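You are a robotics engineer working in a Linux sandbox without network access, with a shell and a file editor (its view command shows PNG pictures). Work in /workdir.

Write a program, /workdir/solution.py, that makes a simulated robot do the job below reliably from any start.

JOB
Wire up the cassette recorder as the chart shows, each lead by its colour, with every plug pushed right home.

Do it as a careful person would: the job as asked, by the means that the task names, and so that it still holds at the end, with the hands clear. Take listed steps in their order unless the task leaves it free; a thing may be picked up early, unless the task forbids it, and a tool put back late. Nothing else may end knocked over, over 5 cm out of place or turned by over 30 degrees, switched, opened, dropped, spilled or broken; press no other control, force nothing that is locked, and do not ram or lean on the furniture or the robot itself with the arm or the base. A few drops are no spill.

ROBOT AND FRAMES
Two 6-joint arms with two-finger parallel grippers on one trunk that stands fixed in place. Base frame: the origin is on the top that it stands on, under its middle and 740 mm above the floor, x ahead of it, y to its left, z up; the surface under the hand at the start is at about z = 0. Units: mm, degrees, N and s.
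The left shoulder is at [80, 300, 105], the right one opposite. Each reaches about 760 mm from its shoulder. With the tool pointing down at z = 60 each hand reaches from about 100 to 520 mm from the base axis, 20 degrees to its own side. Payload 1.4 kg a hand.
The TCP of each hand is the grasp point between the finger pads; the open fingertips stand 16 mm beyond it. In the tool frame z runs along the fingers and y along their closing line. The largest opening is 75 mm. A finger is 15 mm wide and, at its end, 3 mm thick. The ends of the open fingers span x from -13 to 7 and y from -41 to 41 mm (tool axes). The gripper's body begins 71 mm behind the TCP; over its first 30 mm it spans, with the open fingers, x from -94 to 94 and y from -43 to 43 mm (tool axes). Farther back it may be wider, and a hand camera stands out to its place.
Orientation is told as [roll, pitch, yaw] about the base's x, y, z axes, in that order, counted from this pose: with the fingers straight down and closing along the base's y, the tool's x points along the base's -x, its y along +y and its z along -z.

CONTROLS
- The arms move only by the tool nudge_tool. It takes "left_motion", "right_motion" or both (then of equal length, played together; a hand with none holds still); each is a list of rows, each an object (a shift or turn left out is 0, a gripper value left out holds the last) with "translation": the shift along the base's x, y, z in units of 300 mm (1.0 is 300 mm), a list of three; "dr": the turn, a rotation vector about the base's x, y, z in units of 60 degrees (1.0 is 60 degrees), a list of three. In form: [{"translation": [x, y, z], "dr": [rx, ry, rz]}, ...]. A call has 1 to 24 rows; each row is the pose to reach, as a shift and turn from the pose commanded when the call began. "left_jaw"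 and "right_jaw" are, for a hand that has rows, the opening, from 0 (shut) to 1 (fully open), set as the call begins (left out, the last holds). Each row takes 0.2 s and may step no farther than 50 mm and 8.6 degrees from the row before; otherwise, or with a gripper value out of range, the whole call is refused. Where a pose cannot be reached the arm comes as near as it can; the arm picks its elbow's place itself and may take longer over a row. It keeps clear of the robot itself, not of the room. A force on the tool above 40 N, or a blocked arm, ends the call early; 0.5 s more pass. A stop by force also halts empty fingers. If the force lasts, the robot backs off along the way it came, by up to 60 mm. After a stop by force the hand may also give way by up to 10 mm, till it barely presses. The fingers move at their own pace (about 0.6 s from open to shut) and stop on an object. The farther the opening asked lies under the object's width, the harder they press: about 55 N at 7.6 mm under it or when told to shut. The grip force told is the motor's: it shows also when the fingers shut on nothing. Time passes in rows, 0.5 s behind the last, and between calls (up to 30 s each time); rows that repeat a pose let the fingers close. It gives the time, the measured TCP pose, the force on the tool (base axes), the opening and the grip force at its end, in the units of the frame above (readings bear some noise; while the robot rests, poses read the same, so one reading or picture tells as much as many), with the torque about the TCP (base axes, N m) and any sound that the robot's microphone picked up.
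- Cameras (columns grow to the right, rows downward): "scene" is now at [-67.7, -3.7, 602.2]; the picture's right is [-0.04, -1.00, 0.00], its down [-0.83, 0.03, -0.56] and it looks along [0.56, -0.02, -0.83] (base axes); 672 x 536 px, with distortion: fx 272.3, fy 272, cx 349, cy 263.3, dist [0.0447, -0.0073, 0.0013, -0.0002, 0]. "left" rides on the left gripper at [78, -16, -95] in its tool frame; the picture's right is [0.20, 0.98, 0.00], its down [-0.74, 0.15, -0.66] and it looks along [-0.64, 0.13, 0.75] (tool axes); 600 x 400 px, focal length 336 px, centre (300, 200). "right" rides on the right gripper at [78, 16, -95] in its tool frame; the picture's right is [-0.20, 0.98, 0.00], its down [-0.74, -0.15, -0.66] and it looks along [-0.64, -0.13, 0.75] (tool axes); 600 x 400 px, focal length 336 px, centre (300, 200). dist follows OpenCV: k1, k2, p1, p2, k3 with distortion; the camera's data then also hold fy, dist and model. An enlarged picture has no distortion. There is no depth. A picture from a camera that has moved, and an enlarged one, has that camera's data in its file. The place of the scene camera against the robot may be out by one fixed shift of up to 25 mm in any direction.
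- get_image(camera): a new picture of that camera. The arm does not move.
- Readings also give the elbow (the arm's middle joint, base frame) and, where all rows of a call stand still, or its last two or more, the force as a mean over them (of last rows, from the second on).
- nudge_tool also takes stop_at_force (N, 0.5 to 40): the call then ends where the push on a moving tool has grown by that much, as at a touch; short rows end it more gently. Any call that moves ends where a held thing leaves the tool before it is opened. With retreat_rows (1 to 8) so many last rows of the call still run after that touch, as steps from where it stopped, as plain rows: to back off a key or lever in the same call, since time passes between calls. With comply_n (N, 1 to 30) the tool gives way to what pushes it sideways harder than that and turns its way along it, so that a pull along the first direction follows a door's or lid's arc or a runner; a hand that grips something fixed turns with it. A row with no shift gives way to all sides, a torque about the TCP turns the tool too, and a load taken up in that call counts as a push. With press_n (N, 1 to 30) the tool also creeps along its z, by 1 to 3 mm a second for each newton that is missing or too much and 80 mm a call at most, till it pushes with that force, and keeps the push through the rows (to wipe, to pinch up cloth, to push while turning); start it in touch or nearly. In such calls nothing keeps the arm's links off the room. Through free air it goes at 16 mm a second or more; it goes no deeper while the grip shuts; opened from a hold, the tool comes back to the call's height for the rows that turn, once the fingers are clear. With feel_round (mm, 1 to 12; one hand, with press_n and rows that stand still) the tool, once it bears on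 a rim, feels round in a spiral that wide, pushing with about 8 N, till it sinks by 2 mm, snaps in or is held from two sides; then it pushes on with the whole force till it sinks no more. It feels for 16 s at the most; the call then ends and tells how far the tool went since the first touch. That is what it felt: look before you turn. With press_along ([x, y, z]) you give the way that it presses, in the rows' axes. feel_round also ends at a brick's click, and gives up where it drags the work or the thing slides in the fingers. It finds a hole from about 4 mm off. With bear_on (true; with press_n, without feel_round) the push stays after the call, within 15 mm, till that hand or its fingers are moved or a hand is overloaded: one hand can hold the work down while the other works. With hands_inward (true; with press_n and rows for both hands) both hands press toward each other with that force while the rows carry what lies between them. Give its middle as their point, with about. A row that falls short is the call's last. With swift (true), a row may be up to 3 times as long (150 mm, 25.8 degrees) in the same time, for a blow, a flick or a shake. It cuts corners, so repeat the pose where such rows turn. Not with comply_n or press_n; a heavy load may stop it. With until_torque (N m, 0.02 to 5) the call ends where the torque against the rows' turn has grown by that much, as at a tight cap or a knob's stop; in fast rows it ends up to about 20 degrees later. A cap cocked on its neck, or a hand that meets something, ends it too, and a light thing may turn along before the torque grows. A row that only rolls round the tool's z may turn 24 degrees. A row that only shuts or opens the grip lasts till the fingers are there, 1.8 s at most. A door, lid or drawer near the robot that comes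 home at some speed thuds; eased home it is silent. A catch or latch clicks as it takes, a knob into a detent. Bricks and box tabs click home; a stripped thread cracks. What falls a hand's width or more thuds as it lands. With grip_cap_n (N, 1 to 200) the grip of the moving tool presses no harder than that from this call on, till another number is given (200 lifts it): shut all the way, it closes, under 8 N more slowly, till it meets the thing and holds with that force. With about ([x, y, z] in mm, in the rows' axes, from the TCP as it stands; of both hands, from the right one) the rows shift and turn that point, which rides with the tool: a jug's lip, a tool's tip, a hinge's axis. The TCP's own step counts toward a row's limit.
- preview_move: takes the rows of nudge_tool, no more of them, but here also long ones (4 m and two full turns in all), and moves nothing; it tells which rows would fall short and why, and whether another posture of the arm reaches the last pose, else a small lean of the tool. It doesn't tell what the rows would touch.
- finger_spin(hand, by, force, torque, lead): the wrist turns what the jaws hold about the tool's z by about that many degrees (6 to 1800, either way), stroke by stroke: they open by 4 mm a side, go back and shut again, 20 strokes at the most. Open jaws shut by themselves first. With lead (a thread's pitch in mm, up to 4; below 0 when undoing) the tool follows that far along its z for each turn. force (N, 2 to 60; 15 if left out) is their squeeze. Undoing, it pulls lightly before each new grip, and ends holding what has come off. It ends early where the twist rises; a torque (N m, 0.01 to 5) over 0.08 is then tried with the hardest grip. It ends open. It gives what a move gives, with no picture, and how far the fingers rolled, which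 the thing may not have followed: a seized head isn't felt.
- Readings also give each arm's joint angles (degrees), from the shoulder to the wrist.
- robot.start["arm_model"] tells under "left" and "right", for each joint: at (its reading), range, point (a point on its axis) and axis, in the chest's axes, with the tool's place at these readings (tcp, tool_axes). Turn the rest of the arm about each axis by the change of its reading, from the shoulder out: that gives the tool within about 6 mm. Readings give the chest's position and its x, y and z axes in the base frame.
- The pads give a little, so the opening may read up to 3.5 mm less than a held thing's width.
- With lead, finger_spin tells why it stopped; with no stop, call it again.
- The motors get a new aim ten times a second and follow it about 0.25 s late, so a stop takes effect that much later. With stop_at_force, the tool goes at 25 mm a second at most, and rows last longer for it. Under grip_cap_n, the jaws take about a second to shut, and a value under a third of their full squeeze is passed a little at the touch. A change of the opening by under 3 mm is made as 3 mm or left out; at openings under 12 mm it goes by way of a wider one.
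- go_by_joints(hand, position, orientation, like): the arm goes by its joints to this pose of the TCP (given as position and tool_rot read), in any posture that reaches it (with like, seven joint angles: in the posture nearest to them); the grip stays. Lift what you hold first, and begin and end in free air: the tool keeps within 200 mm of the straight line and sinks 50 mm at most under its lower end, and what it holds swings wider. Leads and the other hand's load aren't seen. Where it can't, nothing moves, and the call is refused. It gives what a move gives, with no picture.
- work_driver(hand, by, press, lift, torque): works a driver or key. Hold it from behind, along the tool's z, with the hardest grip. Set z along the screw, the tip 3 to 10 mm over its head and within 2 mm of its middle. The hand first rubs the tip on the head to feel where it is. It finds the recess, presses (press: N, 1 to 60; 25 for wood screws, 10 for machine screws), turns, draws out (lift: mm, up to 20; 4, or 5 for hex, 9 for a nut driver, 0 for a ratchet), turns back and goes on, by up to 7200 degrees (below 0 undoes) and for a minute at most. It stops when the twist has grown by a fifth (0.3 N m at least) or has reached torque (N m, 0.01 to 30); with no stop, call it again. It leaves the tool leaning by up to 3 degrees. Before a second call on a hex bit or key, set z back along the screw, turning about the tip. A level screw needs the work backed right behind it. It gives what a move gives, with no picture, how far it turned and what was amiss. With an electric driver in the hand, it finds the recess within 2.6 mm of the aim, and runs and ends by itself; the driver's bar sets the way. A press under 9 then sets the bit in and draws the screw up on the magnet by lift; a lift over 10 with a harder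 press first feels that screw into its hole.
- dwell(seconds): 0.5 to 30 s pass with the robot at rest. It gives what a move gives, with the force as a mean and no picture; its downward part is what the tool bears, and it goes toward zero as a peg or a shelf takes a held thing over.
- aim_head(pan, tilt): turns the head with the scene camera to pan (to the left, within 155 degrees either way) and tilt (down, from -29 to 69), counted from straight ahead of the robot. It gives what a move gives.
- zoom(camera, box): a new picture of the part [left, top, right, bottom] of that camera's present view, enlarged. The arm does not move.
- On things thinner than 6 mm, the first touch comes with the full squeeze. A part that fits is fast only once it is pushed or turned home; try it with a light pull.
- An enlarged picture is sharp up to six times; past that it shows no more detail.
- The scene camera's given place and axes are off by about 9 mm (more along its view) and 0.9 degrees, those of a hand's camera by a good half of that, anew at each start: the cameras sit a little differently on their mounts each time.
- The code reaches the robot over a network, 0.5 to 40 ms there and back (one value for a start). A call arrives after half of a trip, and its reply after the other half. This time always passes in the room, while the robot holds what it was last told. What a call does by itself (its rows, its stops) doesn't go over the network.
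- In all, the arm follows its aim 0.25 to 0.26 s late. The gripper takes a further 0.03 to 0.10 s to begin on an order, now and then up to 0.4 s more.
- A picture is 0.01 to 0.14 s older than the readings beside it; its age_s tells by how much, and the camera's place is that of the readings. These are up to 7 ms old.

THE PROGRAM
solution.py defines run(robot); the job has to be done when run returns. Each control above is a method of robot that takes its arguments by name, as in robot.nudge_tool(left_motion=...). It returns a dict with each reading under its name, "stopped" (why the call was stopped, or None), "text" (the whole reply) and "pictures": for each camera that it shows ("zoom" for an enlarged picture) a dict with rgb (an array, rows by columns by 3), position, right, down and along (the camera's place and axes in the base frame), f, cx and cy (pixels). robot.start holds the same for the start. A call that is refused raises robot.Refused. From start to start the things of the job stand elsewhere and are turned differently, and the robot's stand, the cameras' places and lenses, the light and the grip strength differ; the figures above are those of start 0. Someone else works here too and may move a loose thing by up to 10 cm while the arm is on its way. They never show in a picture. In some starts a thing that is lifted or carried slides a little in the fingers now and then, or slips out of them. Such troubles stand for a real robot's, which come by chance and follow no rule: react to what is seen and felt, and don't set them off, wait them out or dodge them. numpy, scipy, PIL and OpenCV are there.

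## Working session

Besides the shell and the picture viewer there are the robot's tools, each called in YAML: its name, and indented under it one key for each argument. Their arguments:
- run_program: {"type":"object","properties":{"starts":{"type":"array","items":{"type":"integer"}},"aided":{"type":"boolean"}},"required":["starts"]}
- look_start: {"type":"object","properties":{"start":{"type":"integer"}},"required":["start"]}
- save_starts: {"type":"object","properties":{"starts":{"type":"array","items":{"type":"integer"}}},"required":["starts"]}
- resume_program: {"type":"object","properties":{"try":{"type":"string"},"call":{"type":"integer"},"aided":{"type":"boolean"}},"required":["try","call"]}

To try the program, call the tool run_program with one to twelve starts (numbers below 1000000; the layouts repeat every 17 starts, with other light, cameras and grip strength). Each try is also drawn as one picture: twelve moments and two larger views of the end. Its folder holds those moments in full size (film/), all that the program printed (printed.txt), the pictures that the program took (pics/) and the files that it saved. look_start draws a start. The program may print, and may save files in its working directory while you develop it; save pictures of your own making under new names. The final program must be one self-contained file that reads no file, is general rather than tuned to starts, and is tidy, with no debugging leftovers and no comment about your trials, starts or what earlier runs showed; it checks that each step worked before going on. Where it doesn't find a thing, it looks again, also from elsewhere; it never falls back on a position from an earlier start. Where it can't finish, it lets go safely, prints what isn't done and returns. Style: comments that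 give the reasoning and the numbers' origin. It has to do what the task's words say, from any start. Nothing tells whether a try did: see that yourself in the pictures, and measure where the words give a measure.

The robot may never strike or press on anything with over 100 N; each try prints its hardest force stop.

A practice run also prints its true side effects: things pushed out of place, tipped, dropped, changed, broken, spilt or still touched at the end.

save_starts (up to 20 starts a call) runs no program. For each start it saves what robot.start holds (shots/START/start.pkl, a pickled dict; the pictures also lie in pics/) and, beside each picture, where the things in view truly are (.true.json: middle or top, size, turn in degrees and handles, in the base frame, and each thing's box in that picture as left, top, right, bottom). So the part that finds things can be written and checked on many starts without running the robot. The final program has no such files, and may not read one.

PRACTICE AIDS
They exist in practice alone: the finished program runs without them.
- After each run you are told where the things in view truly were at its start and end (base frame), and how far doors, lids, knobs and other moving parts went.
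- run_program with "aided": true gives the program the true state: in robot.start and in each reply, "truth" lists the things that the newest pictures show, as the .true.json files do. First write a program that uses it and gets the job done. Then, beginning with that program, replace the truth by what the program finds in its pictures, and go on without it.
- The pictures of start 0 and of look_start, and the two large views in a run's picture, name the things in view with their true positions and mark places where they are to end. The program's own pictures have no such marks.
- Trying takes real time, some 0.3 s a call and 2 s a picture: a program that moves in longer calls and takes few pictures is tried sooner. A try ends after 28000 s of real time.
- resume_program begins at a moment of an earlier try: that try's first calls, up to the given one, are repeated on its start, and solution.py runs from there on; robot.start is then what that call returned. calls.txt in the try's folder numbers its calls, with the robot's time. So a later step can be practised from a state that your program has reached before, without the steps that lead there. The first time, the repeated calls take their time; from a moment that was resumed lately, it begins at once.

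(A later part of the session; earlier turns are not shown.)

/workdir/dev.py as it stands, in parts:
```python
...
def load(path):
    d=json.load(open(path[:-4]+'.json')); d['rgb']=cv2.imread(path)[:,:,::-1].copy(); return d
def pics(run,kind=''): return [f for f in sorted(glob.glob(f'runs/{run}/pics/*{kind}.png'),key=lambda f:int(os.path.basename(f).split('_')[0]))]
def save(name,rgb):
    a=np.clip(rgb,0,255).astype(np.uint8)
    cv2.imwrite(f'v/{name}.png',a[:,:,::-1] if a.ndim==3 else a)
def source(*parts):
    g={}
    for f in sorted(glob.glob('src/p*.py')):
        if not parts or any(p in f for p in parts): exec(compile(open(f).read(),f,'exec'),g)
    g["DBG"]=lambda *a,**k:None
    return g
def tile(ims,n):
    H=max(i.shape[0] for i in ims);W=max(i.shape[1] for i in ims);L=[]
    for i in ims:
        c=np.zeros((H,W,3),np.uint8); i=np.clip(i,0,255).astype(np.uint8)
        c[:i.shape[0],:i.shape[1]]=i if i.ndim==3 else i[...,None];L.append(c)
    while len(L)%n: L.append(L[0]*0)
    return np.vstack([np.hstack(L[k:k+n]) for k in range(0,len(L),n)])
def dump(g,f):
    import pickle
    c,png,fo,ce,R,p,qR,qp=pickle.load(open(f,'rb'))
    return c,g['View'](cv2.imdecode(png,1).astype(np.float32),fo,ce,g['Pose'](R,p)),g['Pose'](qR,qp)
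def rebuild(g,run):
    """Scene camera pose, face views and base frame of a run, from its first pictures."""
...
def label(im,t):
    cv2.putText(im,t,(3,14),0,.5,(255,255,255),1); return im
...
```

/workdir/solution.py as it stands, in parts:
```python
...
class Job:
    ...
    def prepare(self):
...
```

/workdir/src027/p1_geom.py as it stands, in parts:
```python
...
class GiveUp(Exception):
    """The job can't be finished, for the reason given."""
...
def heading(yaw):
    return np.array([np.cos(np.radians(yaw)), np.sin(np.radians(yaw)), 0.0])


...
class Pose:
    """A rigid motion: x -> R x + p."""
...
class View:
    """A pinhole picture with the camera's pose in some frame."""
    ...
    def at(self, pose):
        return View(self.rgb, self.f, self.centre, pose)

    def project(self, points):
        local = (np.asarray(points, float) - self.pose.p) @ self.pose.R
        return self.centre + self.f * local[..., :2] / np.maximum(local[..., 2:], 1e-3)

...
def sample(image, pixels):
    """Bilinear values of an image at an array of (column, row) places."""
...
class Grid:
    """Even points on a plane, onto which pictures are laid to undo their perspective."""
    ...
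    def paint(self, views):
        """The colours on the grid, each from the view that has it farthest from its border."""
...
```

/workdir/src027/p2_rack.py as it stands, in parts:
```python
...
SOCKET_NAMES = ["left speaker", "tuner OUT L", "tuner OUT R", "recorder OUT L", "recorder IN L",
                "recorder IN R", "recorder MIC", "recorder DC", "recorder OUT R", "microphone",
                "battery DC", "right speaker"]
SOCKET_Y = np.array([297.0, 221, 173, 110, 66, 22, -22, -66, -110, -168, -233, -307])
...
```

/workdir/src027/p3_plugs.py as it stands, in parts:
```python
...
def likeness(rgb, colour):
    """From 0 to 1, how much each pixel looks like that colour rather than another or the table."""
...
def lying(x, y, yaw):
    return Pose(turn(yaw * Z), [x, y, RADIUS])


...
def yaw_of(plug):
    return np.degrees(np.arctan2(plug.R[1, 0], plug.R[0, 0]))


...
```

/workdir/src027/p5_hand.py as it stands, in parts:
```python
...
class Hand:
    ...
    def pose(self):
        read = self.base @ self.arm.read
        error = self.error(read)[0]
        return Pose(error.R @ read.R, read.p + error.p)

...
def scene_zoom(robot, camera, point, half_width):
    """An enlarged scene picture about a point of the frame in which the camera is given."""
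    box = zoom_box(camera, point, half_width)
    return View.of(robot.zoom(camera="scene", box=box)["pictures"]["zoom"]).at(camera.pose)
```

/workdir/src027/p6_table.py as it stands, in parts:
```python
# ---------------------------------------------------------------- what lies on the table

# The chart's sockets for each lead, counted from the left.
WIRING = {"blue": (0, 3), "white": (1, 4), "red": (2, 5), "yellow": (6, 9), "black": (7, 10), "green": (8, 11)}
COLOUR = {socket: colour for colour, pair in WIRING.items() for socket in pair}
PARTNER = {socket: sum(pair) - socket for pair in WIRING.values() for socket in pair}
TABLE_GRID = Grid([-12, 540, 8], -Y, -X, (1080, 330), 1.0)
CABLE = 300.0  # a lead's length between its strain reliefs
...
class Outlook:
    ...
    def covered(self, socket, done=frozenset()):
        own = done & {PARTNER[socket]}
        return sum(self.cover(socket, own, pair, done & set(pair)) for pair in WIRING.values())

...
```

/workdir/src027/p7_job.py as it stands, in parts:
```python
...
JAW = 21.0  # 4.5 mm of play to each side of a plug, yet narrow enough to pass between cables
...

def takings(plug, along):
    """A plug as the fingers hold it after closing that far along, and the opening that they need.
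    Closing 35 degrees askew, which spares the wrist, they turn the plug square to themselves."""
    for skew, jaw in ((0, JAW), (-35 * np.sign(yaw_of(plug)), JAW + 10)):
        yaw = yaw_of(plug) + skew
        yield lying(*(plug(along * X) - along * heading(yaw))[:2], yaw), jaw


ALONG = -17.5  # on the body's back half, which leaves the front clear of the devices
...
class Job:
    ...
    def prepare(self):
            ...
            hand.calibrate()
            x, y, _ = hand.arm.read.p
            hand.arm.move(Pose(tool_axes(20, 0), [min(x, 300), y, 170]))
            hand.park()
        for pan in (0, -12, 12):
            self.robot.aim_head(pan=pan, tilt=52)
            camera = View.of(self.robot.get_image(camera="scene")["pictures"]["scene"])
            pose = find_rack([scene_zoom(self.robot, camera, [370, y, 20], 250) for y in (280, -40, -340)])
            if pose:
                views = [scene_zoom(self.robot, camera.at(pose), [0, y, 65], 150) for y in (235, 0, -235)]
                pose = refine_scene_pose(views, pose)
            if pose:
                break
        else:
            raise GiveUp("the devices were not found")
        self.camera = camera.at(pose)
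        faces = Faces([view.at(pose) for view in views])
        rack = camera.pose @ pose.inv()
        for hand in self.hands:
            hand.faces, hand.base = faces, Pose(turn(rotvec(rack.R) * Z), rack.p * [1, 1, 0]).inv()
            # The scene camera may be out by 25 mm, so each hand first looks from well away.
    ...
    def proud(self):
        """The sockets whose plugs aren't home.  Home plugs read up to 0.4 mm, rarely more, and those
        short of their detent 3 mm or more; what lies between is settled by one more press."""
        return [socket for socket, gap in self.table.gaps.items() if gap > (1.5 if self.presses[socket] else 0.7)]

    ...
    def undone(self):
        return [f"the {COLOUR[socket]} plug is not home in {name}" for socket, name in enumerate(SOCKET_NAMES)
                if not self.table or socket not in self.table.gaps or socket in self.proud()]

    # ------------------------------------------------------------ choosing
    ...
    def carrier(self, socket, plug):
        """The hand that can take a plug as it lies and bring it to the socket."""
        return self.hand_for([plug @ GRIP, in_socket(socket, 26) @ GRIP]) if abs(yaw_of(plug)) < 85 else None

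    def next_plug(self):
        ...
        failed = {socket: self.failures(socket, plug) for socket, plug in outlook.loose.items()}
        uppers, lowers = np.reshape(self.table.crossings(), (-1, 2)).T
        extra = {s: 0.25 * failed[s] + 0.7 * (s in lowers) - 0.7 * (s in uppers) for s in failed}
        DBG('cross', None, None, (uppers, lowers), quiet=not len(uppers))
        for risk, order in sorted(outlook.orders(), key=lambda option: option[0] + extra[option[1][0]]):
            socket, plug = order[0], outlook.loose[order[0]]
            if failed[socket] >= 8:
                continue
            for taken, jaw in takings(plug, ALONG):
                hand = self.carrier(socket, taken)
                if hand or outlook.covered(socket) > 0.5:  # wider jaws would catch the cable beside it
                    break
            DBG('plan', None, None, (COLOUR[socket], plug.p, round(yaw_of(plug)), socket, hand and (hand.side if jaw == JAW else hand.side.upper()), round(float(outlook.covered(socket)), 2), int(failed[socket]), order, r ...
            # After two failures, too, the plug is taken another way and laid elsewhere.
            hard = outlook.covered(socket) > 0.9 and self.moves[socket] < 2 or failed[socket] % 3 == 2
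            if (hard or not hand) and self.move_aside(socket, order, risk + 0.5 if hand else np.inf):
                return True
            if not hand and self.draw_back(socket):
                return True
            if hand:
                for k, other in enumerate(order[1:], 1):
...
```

View /workdir/start0/pics/000_scene.png

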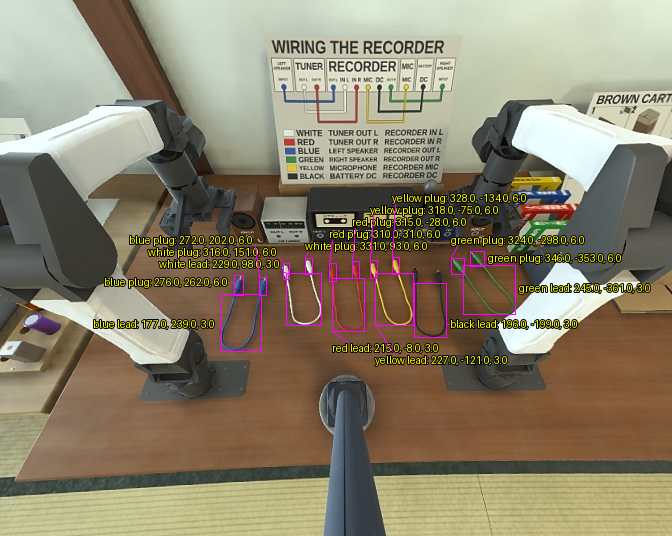

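```bash
cd /workdir && python3 - <<'E'
import json,cv2,numpy as np
tiles=[]
for n in range(17):
    t=json.load(open(f'shots/{n}/pics/000_scene.true.json'))
    if n==0: print(type(t), str(t)[:600])
    things=t if isinstance(t,list) else t.get('things',t)
    ch=[x for x in things if 'chart' in x['name'].lower() or 'recorder'==x['name'].split()[-1]]
    print(n,[(c['name'],{k:v for k,v in c.items() if k not in('name',)}) for c in ch])
    im=cv2.imread(f'shots/{n}/pics/000_scene.png')
    tiles.append(im[0:260,200:500])
tiles.append(tiles[0]*0)
cv2.imwrite('v/a.png',np.vstack([np.hstack(tiles[i*6:i*6+6]) for i in range(3)]))
E
```

```text
<class 'dict'> {'time_s': 0.0, 'things': [{'name': 'white lead', 'centre': [229.0, 98.0, 3.0], 'corners': [[176.0, 111.0, 2.0], [188.0, 61.0, 2.0], [307.0, 87.0, 6.0], [293.0, 146.0, 6.0]], 'top_z': 7.0, 'box': [286, 273, 321, 325]}, {'name': 'white plug', 'centre': [316.0, 151.0, 6.0], 'size': [13.0, 13.0, 52.0], 'yaw': -76.0, 'tilt': 90, 'foot_top_z': [-2.0, 15.0], 'box': [283, 263, 289, 279]}, {'name': 'white plug', 'centre': [331.0, 93.0, 6.0], 'size': [13.0, 13.0, 52.0], 'yaw': -76.0, 'tilt': 90, 'foot_top_z': [-2.0, 15.0], 'box': [305, 258, 312, 274]}, {'name': 'red lead', 'centre': [215.0, -8.0, 3.0],
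0 []
1 []
2 []
3 []
4 []
5 []
6 []
7 []
8 []
9 []
10 []
11 []
12 []
13 []
14 []
15 []
16 []
```

View /workdir/v/a.png

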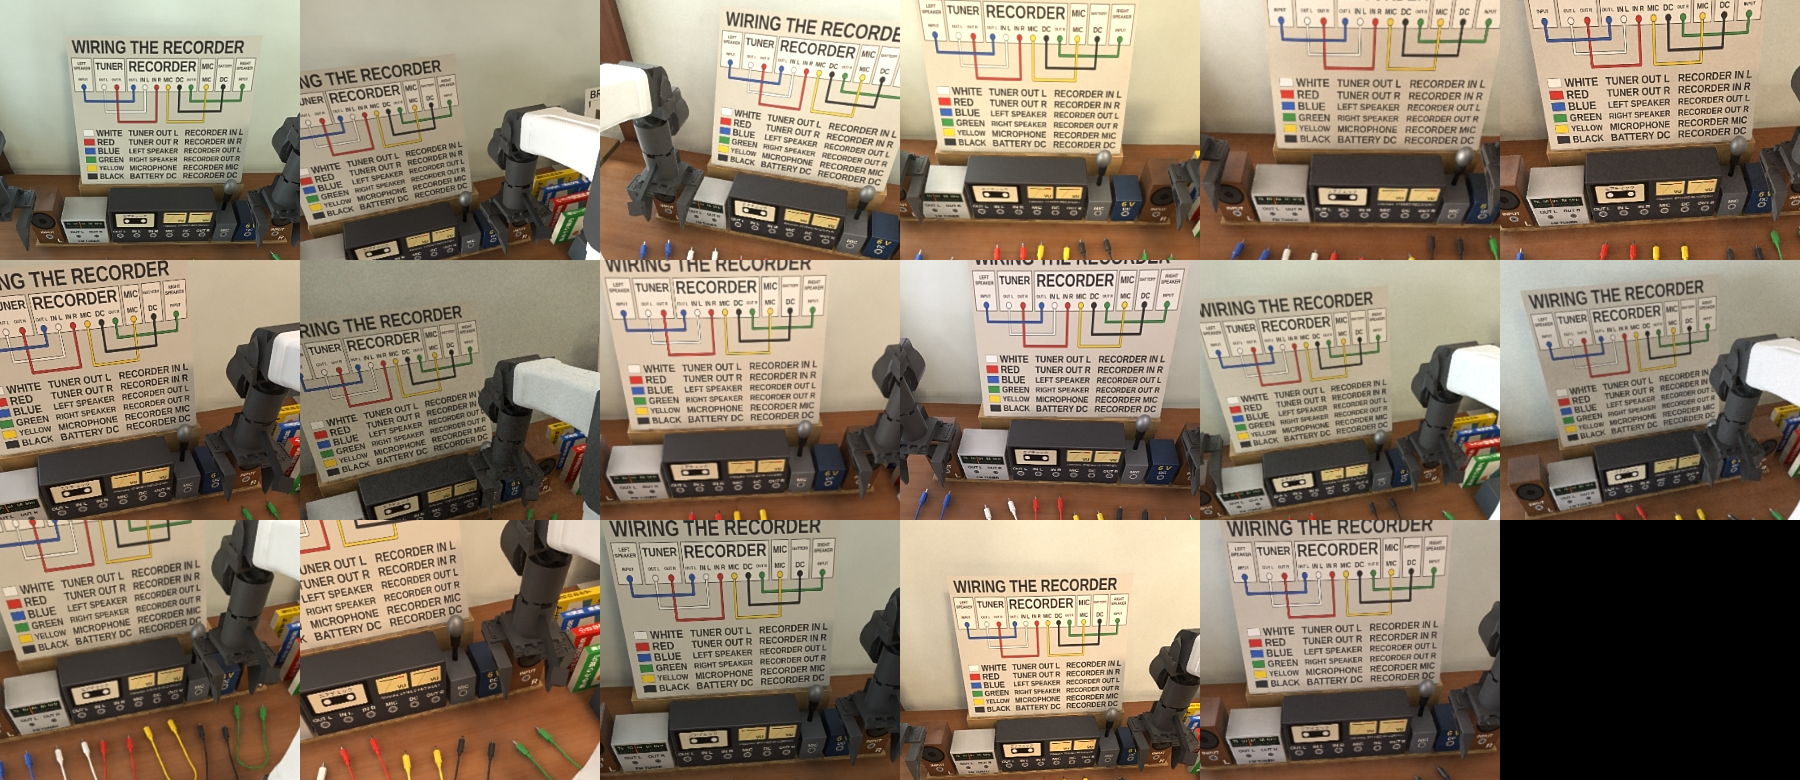

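```bash
cd /workdir && cat dev.py | head -60; ls runs | tail -30 | tr '\n' ' '; ls runs/027_start64 | head -5; ls runs/027_start64/pics | head -40 | tr '\n' ' '; head -20 runs/027_start64/calls.txt | cut -c1-150
```

```text
import json,glob,os,cv2,numpy as np
np.set_printoptions(precision=2,suppress=True,linewidth=200)
def load(path):
    d=json.load(open(path[:-4]+'.json')); d['rgb']=cv2.imread(path)[:,:,::-1].copy(); return d
def pics(run,kind=''): return [f for f in sorted(glob.glob(f'runs/{run}/pics/*{kind}.png'),key=lambda f:int(os.path.basename(f).split('_')[0]))]
def save(name,rgb):
    a=np.clip(rgb,0,255).astype(np.uint8)
    cv2.imwrite(f'v/{name}.png',a[:,:,::-1] if a.ndim==3 else a)
def source(*parts):
    g={}
    for f in sorted(glob.glob('src/p*.py')):
        if not parts or any(p in f for p in parts): exec(compile(open(f).read(),f,'exec'),g)
    g["DBG"]=lambda *a,**k:None
    return g
def tile(ims,n):
    H=max(i.shape[0] for i in ims);W=max(i.shape[1] for i in ims);L=[]
    for i in ims:
        c=np.zeros((H,W,3),np.uint8); i=np.clip(i,0,255).astype(np.uint8)
        c[:i.shape[0],:i.shape[1]]=i if i.ndim==3 else i[...,None];L.append(c)
    while len(L)%n: L.append(L[0]*0)
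    return np.vstack([np.hstack(L[k:k+n]) for k in range(0,len(L),n)])
def dump(g,f):
    import pickle
    c,png,fo,ce,R,p,qR,qp=pickle.load(open(f,'rb'))
    return c,g['View'](cv2.imdecode(png,1).astype(np.float32),fo,ce,g['Pose'](R,p)),g['Pose'](qR,qp)
def rebuild(g,run):
    """Scene camera pose, face views and base frame of a run, from its first pictures."""
    View,Pose=g['View'],g['Pose']
    fs=pics(run); i=[k for k,f in enumerate(fs) if f.endswith('_scene.png') and not os.path.basename(f).startswith('000')][0]
    cam=View.of(load(fs[i])); zs=[View.of(load(f)).at(cam.pose) for f in fs[i+1:i+7]]
    pose=g['find_rack'](zs[:3]); views=[v.at(pose) for v in zs[3:]]
    pose=g['refine_scene_pose'](views,pose)
    rack=cam.pose@pose.inv()
    base=Pose(g['turn'](g['rotvec'](rack.R)*g['Z']),rack.p*[1,1,0]).inv()
    return cam.at(pose),[v.at(pose) for v in views],base
def overlay(g,view,colour,pose,size=400,half=32,centre=None):
    c=pose(-14*g['X']) if centre is None else centre
    v=g['crop'](view,c,half); k=size/v.rgb.shape[0]
    im=cv2.resize(np.clip(v.rgb,0,255).astype(np.uint8),(size,size),interpolation=cv2.INTER_CUBIC)
    pts,_,kind=g['plug_edges'](colour,pose.inv()(view.pose.p),1.5)
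    for p in (v.project(pose(pts))+.5)*k: cv2.circle(im,tuple(int(x) for x in p),1,(255,0,255),-1)
    return im
def label(im,t):
    cv2.putText(im,t,(3,14),0,.5,(255,255,255),1); return im
def logof(run,tag):
    return [(int(l.split()[0]),l.split(' ',2)[2].strip()) for l in open(f'runs/{run}/log.txt') if l.split()[1]==tag]
def surveys(g,run):
    """Lists of the four survey views of each step, and the log number of each."""
    cam,_,base=rebuild(g,run); View=g['View']
    fs=pics(run,'zoom'); S=[]
    for f in fs:
        d=json.load(open(f[:-4]+'.json'))
        if d['position'][2]>500: S.append(f)
    S=S[6:]
    ns=[n for n,t in logof(run,'table')]
    return cam,[(n,S[4*i:4*i+4]) for i,n in enumerate(ns)]
def sviews(g,cam,fs): return [g['View'].of(load(f)).at(cam.pose) for f in fs]
def survey_at(g,run,n,_c={}):
    """The views of the survey logged as n."""
    if run not in _c:
023_start60 024_start22 025_start18 025_start22 025_start36 025_start48 025_start60 025_start61 025_start62 025_start66 025_start67 025_start68 025_start71 025_start72 026_start48 026_start72 027_start63 027_start64 027_start65 027_start70 027_start74 027_start75 027_start76 027_start77 027_start78 027_start82 027_start87 027_start94 028_start94 029_start94 calls.txt
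d0021_table.jpg
d0030_held.pkl
d0058_table.jpg
d0067_held.pkl
000_left.json 000_left.png 000_right.json 000_right.png 000_scene.json 000_scene.png 001_zoom.json 001_zoom.png 005_zoom.json 005_zoom.png 011_scene.json 011_scene.png 012_zoom.json 012_zoom.png 013_zoom.json 013_zoom.png 014_zoom.json 014_zoom.png 015_zoom.json 015_zoom.png 016_zoom.json 016_zoom.png 017_zoom.json 017_zoom.png 021_left.json 021_left.png 030_right.json 030_right.png 034_zoom.json 034_zoom.png 035_zoom.json 035_zoom.png 036_zoom.json 036_zoom.png 037_zoom.json 037_zoom.png 043_left.json 043_left.png 045_left.json 045_left.png 1 0.0 s zoom
2 1.9 s nudge_tool
3 1.9 s preview_move
4 3.8 s nudge_tool
5 3.8 s zoom
6 5.8 s nudge_tool
7 5.9 s preview_move
8 7.8 s nudge_tool
9 8.9 s aim_head
10 8.9 s get_image
11 8.9 s zoom
12 9.0 s zoom
13 9.0 s zoom
14 9.5 s zoom
15 9.5 s zoom
16 9.5 s zoom
17 10.5 s preview_move
18 12.6 s nudge_tool
19 13.8 s nudge_tool
20 13.8 s get_image
```

```bash
cd /workdir && cat > c0.py <<'E'
from dev import *
import pickle
g=source(); View,Grid,X,Y,Z=[g[k] for k in 'View Grid X Y Z'.split()]
runs=[os.path.basename(r) for r in sorted(glob.glob('runs/025_*')+glob.glob('runs/027_*'))]
out={}
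for r in runs:
    cam,_,_=rebuild(g,r)
    f=[f for f in pics(r,'scene') if not os.path.basename(f).startswith('000')][0]; d=load(f)
    K=np.array([[d['f'],0,d['cx']-.5],[0,d.get('fy',d['f']),d['cy']-.5],[0,0,1]]); K2=K.copy(); K2[1,1]=d['f']
    im=cv2.undistort(d['rgb'],K,np.array(d.get('dist',[0]*5),float),None,K2)
    out[r]=(im,cam.f,cam.centre,cam.pose.R,cam.pose.p)
    print(r,cam.pose.p,cam.f,d.get('model'),flush=True)
pickle.dump(out,open('v/charts.pkl','wb'))
E
python3 c0.py
cat > c1.py <<'E'
from dev import *
import pickle
g=source(); View,Grid,Pose,X,Y,Z=[g[k] for k in 'View Grid Pose X Y Z'.split()]
out=pickle.load(open('v/charts.pkl','rb'))
G=Grid([150,280,480],-Y,-Z,(560,240),1.3)
save('a',tile([label(np.ascontiguousarray(G.paint([View(im.astype(np.float32),f,c,Pose(R,p))])[0].astype(np.uint8)),r) for r,(im,f,c,R,p) in out.items()],4))
E
python3 c1.py
```

```text
025_start18 [-483.8    51.68  605.3 ] 291.6 radial
025_start22 [-461.92   37.47  601.81] 278.8 radial
025_start36 [-449.55  -59.12  593.3 ] 270.4 radial
025_start48 [-466.47   42.38  598.94] 330.3 radial
025_start60 [-485.34    1.61  608.57] 254.4 radial
025_start61 [-464.75   44.63  605.31] 246.4 radial
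025_start62 [-455.29  142.6   576.83] 291.6 radial
025_start66 [-463.72   49.68  585.93] 325.5 radial
025_start67 [-474.35   42.18  601.33] 326.7 radial
025_start68 [-464.8    48.07  601.9 ] 337.5 radial
025_start71 [-482.96  -55.96  616.18] 267.3 radial
025_start72 [-434.91   54.69  620.28] 335.8 radial
027_start63 [-467.54   98.5   605.89] 289.2 radial
027_start64 [-492.9    49.17  602.64] 264.0 radial
027_start65 [-464.16   50.1   604.88] 322.7 radial
027_start70 [-461.71  -64.22  599.74] 323.5 radial
027_start74 [-467.4    42.41  598.63] 297.3 radial
027_start75 [-458.29  142.07  587.54] 305.1 radial
027_start76 [-478.91    3.95  595.28] 257.0 radial
027_start77 [-479.71    1.57  609.63] 323.1 radial
027_start78 [-479.16   46.03  611.74] 330.3 radial
027_start82 [-459.35   35.94  594.56] 259.6 radial
027_start87 [-476.45  -53.72  602.44] 268.1 radial
027_start94 [-479.94    0.38  610.49] 307.4 radial
```

View /workdir/v/a.png

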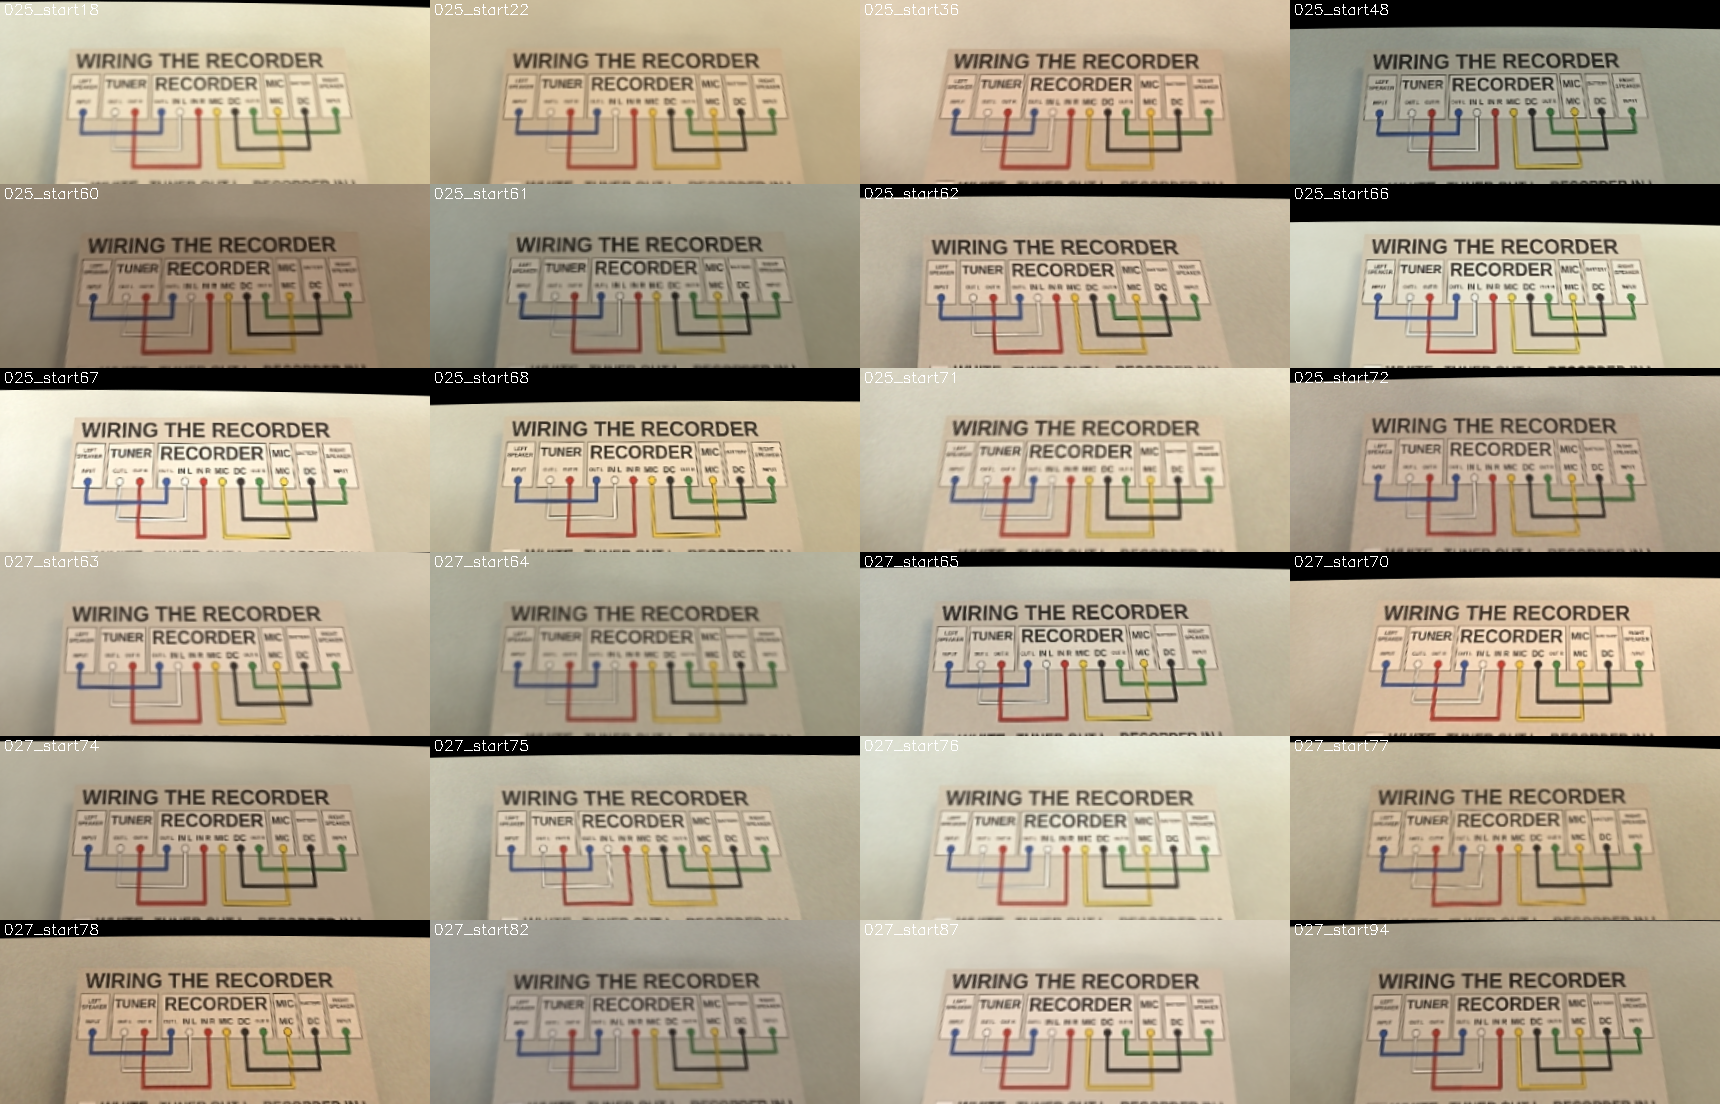

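```bash
cd /workdir && cat > c2.py <<'E'
from dev import *
import pickle
g=source(); View,Grid,Pose,X,Y,Z=[g[k] for k in 'View Grid Pose X Y Z'.split()]
out=pickle.load(open('v/charts.pkl','rb'))
V=[View(im.astype(np.float32),f,c,Pose(R,p)) for r,(im,f,c,R,p) in out.items()]
best=None
for x in range(210,265,5):
    z=335-(x-150)*(600-335)/615
    G=Grid([x,230,z+30],-Y,-Z,(460,60),1)
    S=np.array([G.paint([v])[0] for v in V]); S/=np.median(S,(1,2),keepdims=True)
    s=S.mean(0).std(); print(x,z,s)
    if best is None or s>best[0]: best=(s,x,z)
_,x,z=best; z=round(z); print(x,z)
G=Grid([x,230,z+30],-Y,-Z,(460,60),.25)
S=np.array([G.paint([v])[0] for v in V]); S/=np.median(S,(1,2),keepdims=True)
M=S.mean(0)*200
save('a',np.vstack([M,S[0]*200,S[6]*200,S[10]*200]))
E
python3 c2.py
```

```text
210 309.1463414634146 0.14061122
215 306.9918699186992 0.1403797
220 304.8373983739837 0.13929825
225 302.6829268292683 0.13752006
230 300.5284552845528 0.13523766
235 298.3739837398374 0.13265456
240 296.219512195122 0.12997131
245 294.0650406504065 0.12727171
250 291.9105691056911 0.124657355
255 289.7560975609756 0.122187376
260 287.6016260162602 0.11988
210 309
```

View /workdir/v/a.png

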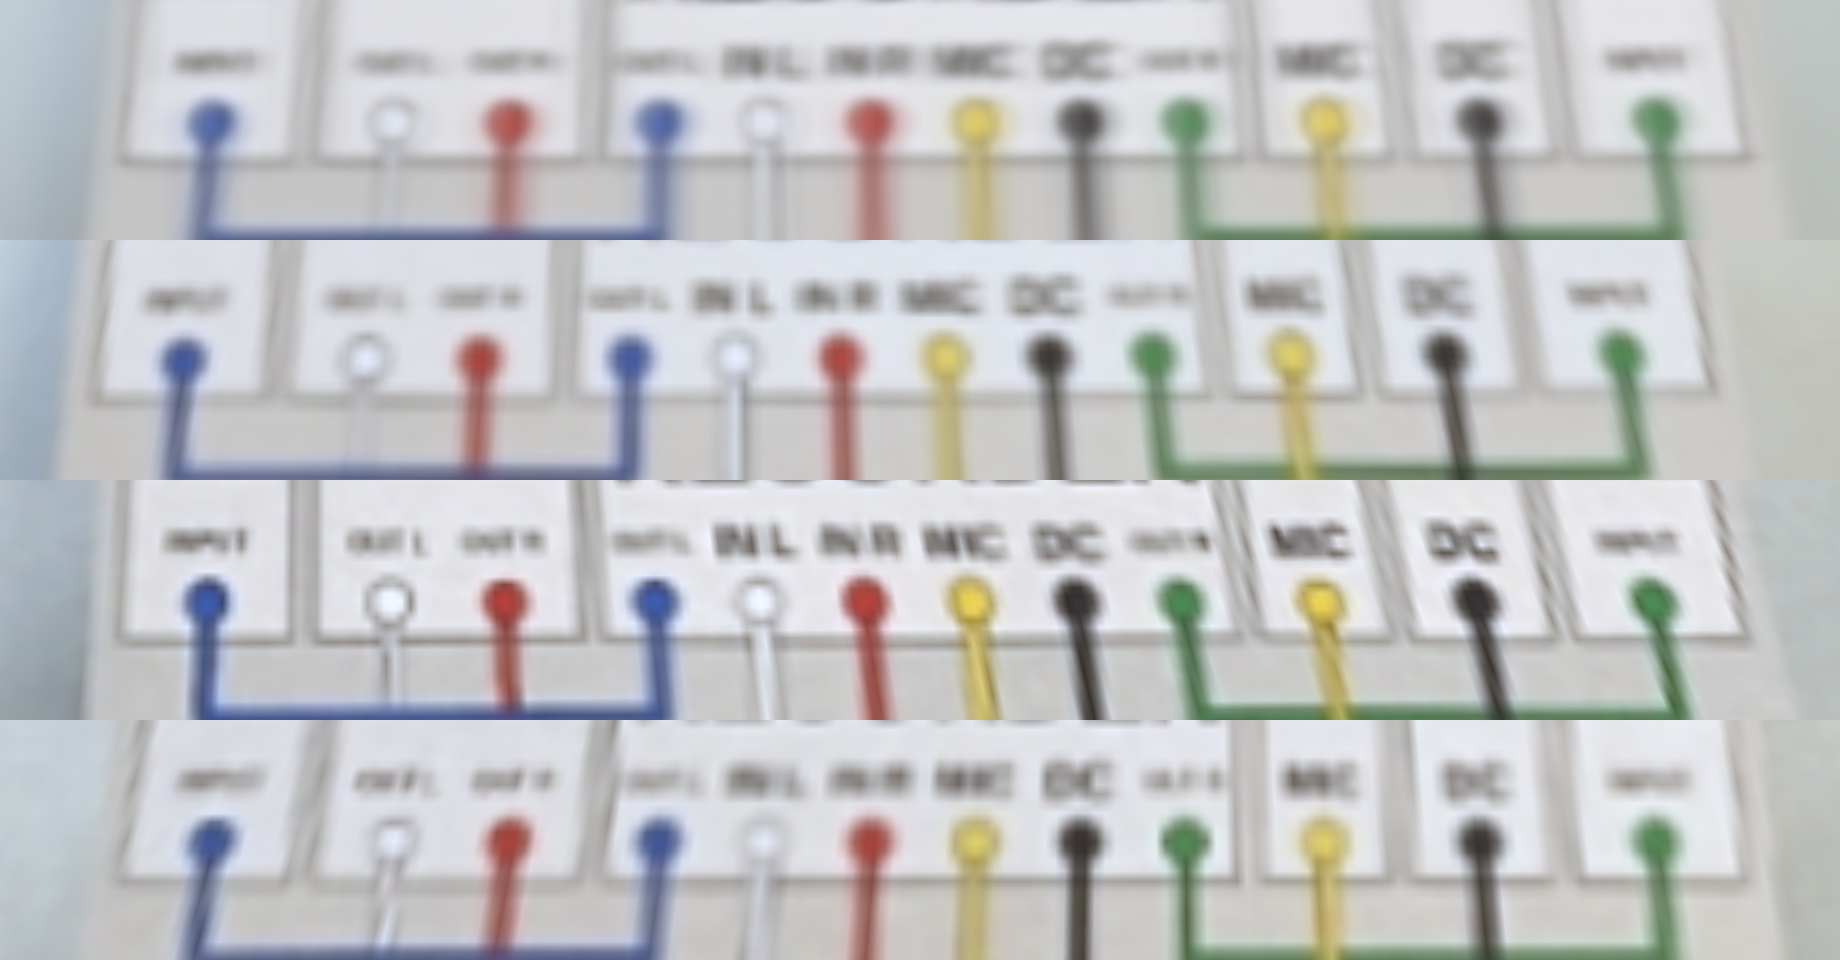

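```bash
cd /workdir && python3 - <<'E'
def sub(f,a,b):
    s=open(f).read(); assert s.count(a)==1,(f,a,s.count(a)); open(f,'w').write(s.replace(a,b))
sub('src/p6_table.py','''# ---------------------------------------------------------------- what lies on the table

# The chart's sockets for each lead, counted from the left.
WIRING = {"blue": (0, 3), "white": (1, 4), "red": (2, 5), "yellow": (6, 9), "black": (7, 10), "green": (8, 11)}
COLOUR = {socket: colour for colour, pair in WIRING.items() for socket in pair}
PARTNER = {socket: sum(pair) - socket for pair in WIRING.values() for socket in pair}
''','''# ---------------------------------------------------------------- the chart
# It stands behind the devices and draws their row of sockets at 0.6 of its size, each socket as a dot
# of 11 mm in its lead's colour.

CHART = np.array([210.0, 0, 309])  # the row's middle in the rack frame
LEADS = ["white", "red", "blue", "green", "yellow", "black"]
# What read_chart finds: each lead's sockets (counted from the left), and each socket's lead and other end.
WIRING, COLOUR, PARTNER = {}, {}, {}


def read_chart(view):
    """Take the wiring from a view of the chart.  Tells whether each colour was seen just twice."""
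    shifts = np.array(list(itertools.product(range(-20, 21, 5), range(-30, 31), range(-25, 26))))
    points = CHART + 0.6 * SOCKET_Y[:, None, None] * Y + [0 * Z, 9 * Z, 9 * Y, -9 * Y]  # dots and paper
    image = cv2.GaussianBlur(view.rgb, (0, 0), 1.5 * view.f / np.linalg.norm(CHART - view.pose.p))
    seen = sample(image, view.project(points + shifts[:, None, None])) + 1
    # The row lies where the dots are darkest against their paper, which also sets the white balance.
    inks = seen[:, :, 0] / seen[:, :, 1:].min(2)
    dots = 200 * inks[inks.min(-1).sum(1).argmin()]
    found = np.argmax([likeness(dots, colour) for colour in LEADS], 0)
    if (np.bincount(found, minlength=len(LEADS)) != 2).any():
        return False
    for socket, lead in enumerate(found):
        pair = tuple(np.flatnonzero(found == lead).tolist())
        WIRING[LEADS[lead]], COLOUR[socket], PARTNER[socket] = pair, LEADS[lead], sum(pair) - socket
    return True


# ---------------------------------------------------------------- what lies on the table

''')
sub('src/p7_job.py','''            if pose:
                break
        else:
            raise GiveUp("the devices were not found")
''','''            if pose and read_chart(scene_zoom(self.robot, camera.at(pose), CHART, 240)):
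                break
        else:
            raise GiveUp("the chart could not be read" if pose else "the devices were not found")
''')
sub('src/p7_job.py','''        return [f"the {COLOUR[socket]} plug is not home in {name}" for socket, name in enumerate(SOCKET_NAMES)
                if not self.table or socket not in self.table.gaps or socket in self.proud()]
''','''        if not self.table:
            return ["no lead is plugged in"]
        return [f"the {COLOUR[socket]} plug is not home in {name}" for socket, name in enumerate(SOCKET_NAMES)
                if socket not in self.table.gaps or socket in self.proud()]
''')
sub('src/p7_job.py','''def takings(plug, along):
    """A plug as the fingers hold it after closing that far along, and the opening that they need.
    Closing 35 degrees askew, which spares the wrist, they turn the plug square to themselves."""
    for skew, jaw in ((0, JAW), (-35 * np.sign(yaw_of(plug)), JAW + 10)):
        yaw = yaw_of(plug) + skew
        yield lying(*(plug(along * X) - along * heading(yaw))[:2], yaw), jaw
''','''def takings(plug, along, slip=0):
    """A plug as the fingers hold it that far along, and the opening that they need.  Closing 35 degrees
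    askew, which spares the wrist, they turn the plug square to themselves and squeeze it forward by
    about 5 mm, which slip allows for."""
    for skew, jaw, ahead in ((0, JAW, 0), (-35 * np.sign(yaw_of(plug)), JAW + 10, slip)):
        yaw = yaw_of(plug) + skew
        yield lying(*(plug((along + ahead) * X) - along * heading(yaw))[:2], yaw), jaw
''')
sub('src/p7_job.py','''            for taken, jaw in takings(plug, ALONG):
                hand = self.carrier(socket, taken)
                if hand or outlook.covered(socket) > 0.5:  # wider jaws would catch the cable beside it
                    break
''','''            for taken, jaw in takings(plug, ALONG, slip=5):
                hand = self.carrier(socket, taken)
                # Askew only where the plug lies across and the wider jaws can catch no cable beside it.
                if hand or abs(yaw_of(plug)) < 35 or outlook.covered(socket) > 0.5:
                    break
''')
E
cat > c3.py <<'E'
from dev import *
import pickle,time
g=source(); View,Grid,Pose,X,Y,Z=[g[k] for k in 'View Grid Pose X Y Z'.split()]
out=pickle.load(open('v/charts.pkl','rb'))
L=g['likeness']; rec=[]
def spy(a,c): r=L(a,c); rec.append(r); return r
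g['likeness']=spy
for r,(im,f,c,R,p) in out.items():
    for d in ('WIRING','COLOUR','PARTNER'): g[d].clear()
    rec.clear(); t=time.time(); ok=g['read_chart'](View(im.astype(np.float32),f,c,Pose(R,p)))
    s=np.sort(rec,0)
    print(r,ok,list(g['WIRING'].items())==list({"blue": (0, 3), "white": (1, 4), "red": (2, 5), "yellow": (6, 9), "black": (7, 10), "green": (8, 11)}.items()),(s[-1]-s[-2]).min().round(2),round(time.time()-t,1))
E
python3 c3.py; ./mk.sh
```

```text
025_start18 True True 0.02 0.3
025_start22 True True 0.34 0.2
025_start36 True True 0.39 0.2
025_start48 True True 1.0 0.2
025_start60 True True 0.21 0.2
025_start61 True True 0.12 0.2
025_start62 True True 0.94 0.2
025_start66 True True 0.49 0.2
025_start67 True True 0.57 0.2
025_start68 True True 1.0 0.2
025_start71 False False 0.02 0.2
025_start72 True True 0.9 0.3
027_start63 True True 0.49 0.2
027_start64 False False 0.01 0.2
027_start65 True True 0.84 0.2
027_start70 True True 0.85 0.2
027_start74 True True 0.93 0.2
027_start75 True True 0.81 0.2
027_start76 False False 0.06 0.2
027_start77 True True 0.4 0.2
027_start78 True True 0.99 0.2
027_start82 True True 0.02 0.3
027_start87 True True 0.3 0.4
027_start94 True True 0.62 0.3
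```

```bash
cd /workdir && cat src/p*.py > solution.py && cat >> solution.py <<'E'


def DBG(*a, **k): pass
def run(robot):
    import pickle
    global read_chart
    real = read_chart
    def spy(view):
        pickle.dump((view.rgb.astype(np.uint8), view.f, view.centre, view.pose.R, view.pose.p), open('chart.pkl', 'wb'))
        print(real(view), list(COLOUR.values()))
        raise GiveUp
    read_chart = spy
    try:
        Job(robot).prepare()
    except GiveUp:
        pass
E
```

```text
(no output)
```

run_program:
  starts: [71,64,76,82]
  aided: true

```text
start 71: the program ran to its end; ended at 11 s after 17 calls; force stops 0; side effects: none; picture: runs/030_start71/film.png
truly, at the start (base frame, mm): white lead middle [168.0, 211.0, 3.0]; white plug middle [269.0, 224.0, 6.0], turned -100.0 degrees; white plug middle [259.0, 165.0, 6.0], turned -100.0 degrees; red lead middle [210.0, 83.0, 3.0]; red plug middle [305.0, 120.0, 6.0], turned -86.0 degrees; red plug middle [309.0, 61.0, 6.0], turned -86.0 degrees; blue lead middle [187.0, 322.0, 3.0]; blue plug middle [283.0, 355.0, 6.0], turned -88.0 degrees; blue plug middle [285.0, 295.0, 6.0], turned -88.0 degrees; green lead middle [196.0, -233.0, 3.0]; green plug middle [297.0, -219.0, 6.0], turned -99.0 degrees; green plug middle [288.0, -278.0, 6.0], turned -99.0 degrees; yellow lead middle [215.0, -3.0, 3.0]; yellow plug middle [315.0, 20.0, 6.0], turned -94.0 degrees; yellow plug middle [310.0, -40.0, 6.0], turned -94.0 degrees; black lead middle [235.0, -121.0, 3.0]
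truly, at the end (base frame, mm): white lead middle [168.0, 211.0, 3.0]; white plug middle [269.0, 224.0, 6.0], turned -100.0 degrees; white plug middle [259.0, 165.0, 6.0], turned -100.0 degrees; red lead middle [210.0, 83.0, 3.0]; red plug middle [305.0, 120.0, 6.0], turned -86.0 degrees; red plug middle [309.0, 61.0, 6.0], turned -86.0 degrees; blue lead middle [187.0, 322.0, 3.0]; blue plug middle [283.0, 355.0, 6.0], turned -88.0 degrees; blue plug middle [285.0, 295.0, 6.0], turned -88.0 degrees; green lead middle [196.0, -233.0, 3.0]; green plug middle [297.0, -219.0, 6.0], turned -99.0 degrees; green plug middle [288.0, -278.0, 6.0], turned -99.0 degrees; yellow lead middle [215.0, -3.0, 3.0]; yellow plug middle [315.0, 20.0, 6.0], turned -94.0 degrees; yellow plug middle [310.0, -40.0, 6.0], turned -94.0 degrees; black lead middle [235.0, -121.0, 3.0]
True ['blue', 'white', 'red', 'blue', 'white', 'red', 'yellow', 'black', 'green', 'yellow', 'black', 'green']

start 64: the program ran to its end; ended at 10 s after 17 calls; force stops 0; side effects: none; picture: runs/030_start64/film.png
truly, at the start (base frame, mm): white lead middle [236.0, 121.0, 3.0]; white plug middle [337.0, 148.0, 6.0], turned -108.0 degrees; white plug middle [318.0, 91.0, 6.0], turned -108.0 degrees; red lead middle [254.0, 2.0, 3.0]; red plug middle [348.0, 43.0, 6.0], turned -83.0 degrees; red plug middle [355.0, -16.0, 6.0], turned -83.0 degrees; blue lead middle [129.0, 129.0, 3.0]; blue plug middle [219.0, 176.0, 6.0], turned -80.0 degrees; blue plug middle [230.0, 117.0, 6.0], turned -80.0 degrees; green lead middle [178.0, -350.0, 3.0]; green plug middle [260.0, -289.0, 6.0], turned -71.0 degrees; green plug middle [280.0, -346.0, 6.0], turned -71.0 degrees; yellow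 lead middle [199.0, -85.0, 3.0]; yellow plug middle [299.0, -67.0, 6.0], turned -96.0 degrees; yellow plug middle [292.0, -127.0, 6.0], turned -97.0 degrees; black lead middle [204.0, -164.0, 3.0]
truly, at the end (base frame, mm): white lead middle [236.0, 121.0, 3.0]; white plug middle [337.0, 148.0, 6.0], turned -108.0 degrees; white plug middle [318.0, 91.0, 6.0], turned -108.0 degrees; red lead middle [254.0, 2.0, 3.0]; red plug middle [348.0, 43.0, 6.0], turned -83.0 degrees; red plug middle [355.0, -16.0, 6.0], turned -83.0 degrees; blue lead middle [129.0, 129.0, 3.0]; blue plug middle [219.0, 176.0, 6.0], turned -80.0 degrees; blue plug middle [230.0, 117.0, 6.0], turned -80.0 degrees; green lead middle [178.0, -350.0, 3.0]; green plug middle [260.0, -289.0, 6.0], turned -71.0 degrees; green plug middle [280.0, -346.0, 6.0], turned -71.0 degrees; yellow lead middle [199.0, -85.0, 3.0]; yellow plug middle [299.0, -67.0, 6.0], turned -96.0 degrees; yellow plug middle [292.0, -127.0, 6.0], turned -97.0 degrees; black lead middle [204.0, -164.0, 3.0]
True ['blue', 'white', 'red', 'blue', 'white', 'red', 'yellow', 'black', 'green', 'yellow', 'black', 'green']

start 76: the program ran to its end; ended at 11 s after 17 calls; force stops 0; side effects: none; picture: runs/030_start76/film.png
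truly, at the start (base frame, mm): white lead middle [167.0, 111.0, 5.0]; white plug middle [270.0, 120.0, 7.0], turned -99.0 degrees; white plug middle [254.0, 62.0, 7.0], turned -101.0 degrees; red lead middle [245.0, 67.0, 3.0]; red plug middle [345.0, 90.0, 6.0], turned -95.0 degrees; red plug middle [340.0, 30.0, 6.0], turned -95.0 degrees; blue lead middle [176.0, 169.0, 3.0]; blue plug middle [258.0, 230.0, 6.0], turned -71.0 degrees; blue plug middle [278.0, 173.0, 6.0], turned -71.0 degrees; green lead middle [180.0, -233.0, 4.0]; green plug middle [281.0, -234.0, 7.0], turned -106.0 degrees; green plug middle [265.0, -292.0, 6.0], turned -108.0 degrees; yellow lead middle [248.0, -46.0, 3.0]; yellow plug middle [344.0, -13.0, 6.0], turned -88.0 degrees; yellow plug middle [346.0, -73.0, 6.0], turned -88.0 degrees; black lead middle [198.0, -167.0, 4.0]
truly, at the end (base frame, mm): white lead middle [167.0, 111.0, 5.0]; white plug middle [270.0, 120.0, 7.0], turned -99.0 degrees; white plug middle [254.0, 62.0, 7.0], turned -101.0 degrees; red lead middle [245.0, 67.0, 3.0]; red plug middle [345.0, 90.0, 6.0], turned -95.0 degrees; red plug middle [340.0, 30.0, 6.0], turned -95.0 degrees; blue lead middle [176.0, 169.0, 3.0]; blue plug middle [258.0, 230.0, 6.0], turned -71.0 degrees; blue plug middle [278.0, 173.0, 6.0], turned -71.0 degrees; green lead middle [180.0, -233.0, 4.0]; green plug middle [281.0, -234.0, 7.0], turned -106.0 degrees; green plug middle [265.0, -292.0, 6.0], turned -108.0 degrees; yellow lead middle [248.0, -46.0, 3.0]; yellow plug middle [344.0, -13.0, 6.0], turned -88.0 degrees; yellow plug middle [346.0, -73.0, 6.0], turned -88.0 degrees; black lead middle [198.0, -167.0, 4.0]
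True ['blue', 'white', 'red', 'blue', 'white', 'red', 'yellow', 'black', 'green', 'yellow', 'black', 'green']

start 82: the program ran to its end; ended at 10 s after 17 calls; force stops 0; side effects: none; picture: runs/030_start82/film.png
truly, at the start (base frame, mm): white lead middle [212.0, 130.0, 5.0]; white plug middle [314.0, 137.0, 6.0], turned -104.0 degrees; white plug middle [299.0, 79.0, 6.0], turned -105.0 degrees; red lead middle [241.0, -4.0, 3.0]; red plug middle [339.0, 26.0, 6.0], turned -90.0 degrees; red plug middle [339.0, -34.0, 6.0], turned -90.0 degrees; blue lead middle [188.0, 191.0, 4.0]; blue plug middle [265.0, 262.0, 6.0], turned -63.0 degrees; blue plug middle [286.0, 206.0, 7.0], turned -63.0 degrees; green lead middle [170.0, -305.0, 3.0]; green plug middle [264.0, -267.0, 6.0], turned -85.0 degrees; green plug middle [269.0, -327.0, 6.0], turned -85.0 degrees; yellow lead middle [186.0, -110.0, 3.0]; yellow plug middle [270.0, -51.0, 6.0], turned -73.0 degrees; yellow plug middle [288.0, -109.0, 6.0], turned -73.0 degrees; black lead middle [234.0, -143.0, 4.0]
truly, at the end (base frame, mm): white lead middle [212.0, 130.0, 5.0]; white plug middle [314.0, 137.0, 6.0], turned -104.0 degrees; white plug middle [299.0, 79.0, 6.0], turned -105.0 degrees; red lead middle [241.0, -4.0, 3.0]; red plug middle [339.0, 26.0, 6.0], turned -90.0 degrees; red plug middle [339.0, -34.0, 6.0], turned -90.0 degrees; blue lead middle [188.0, 191.0, 4.0]; blue plug middle [265.0, 262.0, 6.0], turned -63.0 degrees; blue plug middle [286.0, 206.0, 7.0], turned -63.0 degrees; green lead middle [170.0, -305.0, 3.0]; green plug middle [264.0, -267.0, 6.0], turned -85.0 degrees; green plug middle [269.0, -327.0, 6.0], turned -85.0 degrees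; yellow lead middle [186.0, -110.0, 3.0]; yellow plug middle [270.0, -51.0, 6.0], turned -73.0 degrees; yellow plug middle [288.0, -109.0, 6.0], turned -73.0 degrees; black lead middle [234.0, -143.0, 4.0]
True ['blue', 'white', 'red', 'blue', 'white', 'red', 'yellow', 'black', 'green', 'yellow', 'black', 'green']
```

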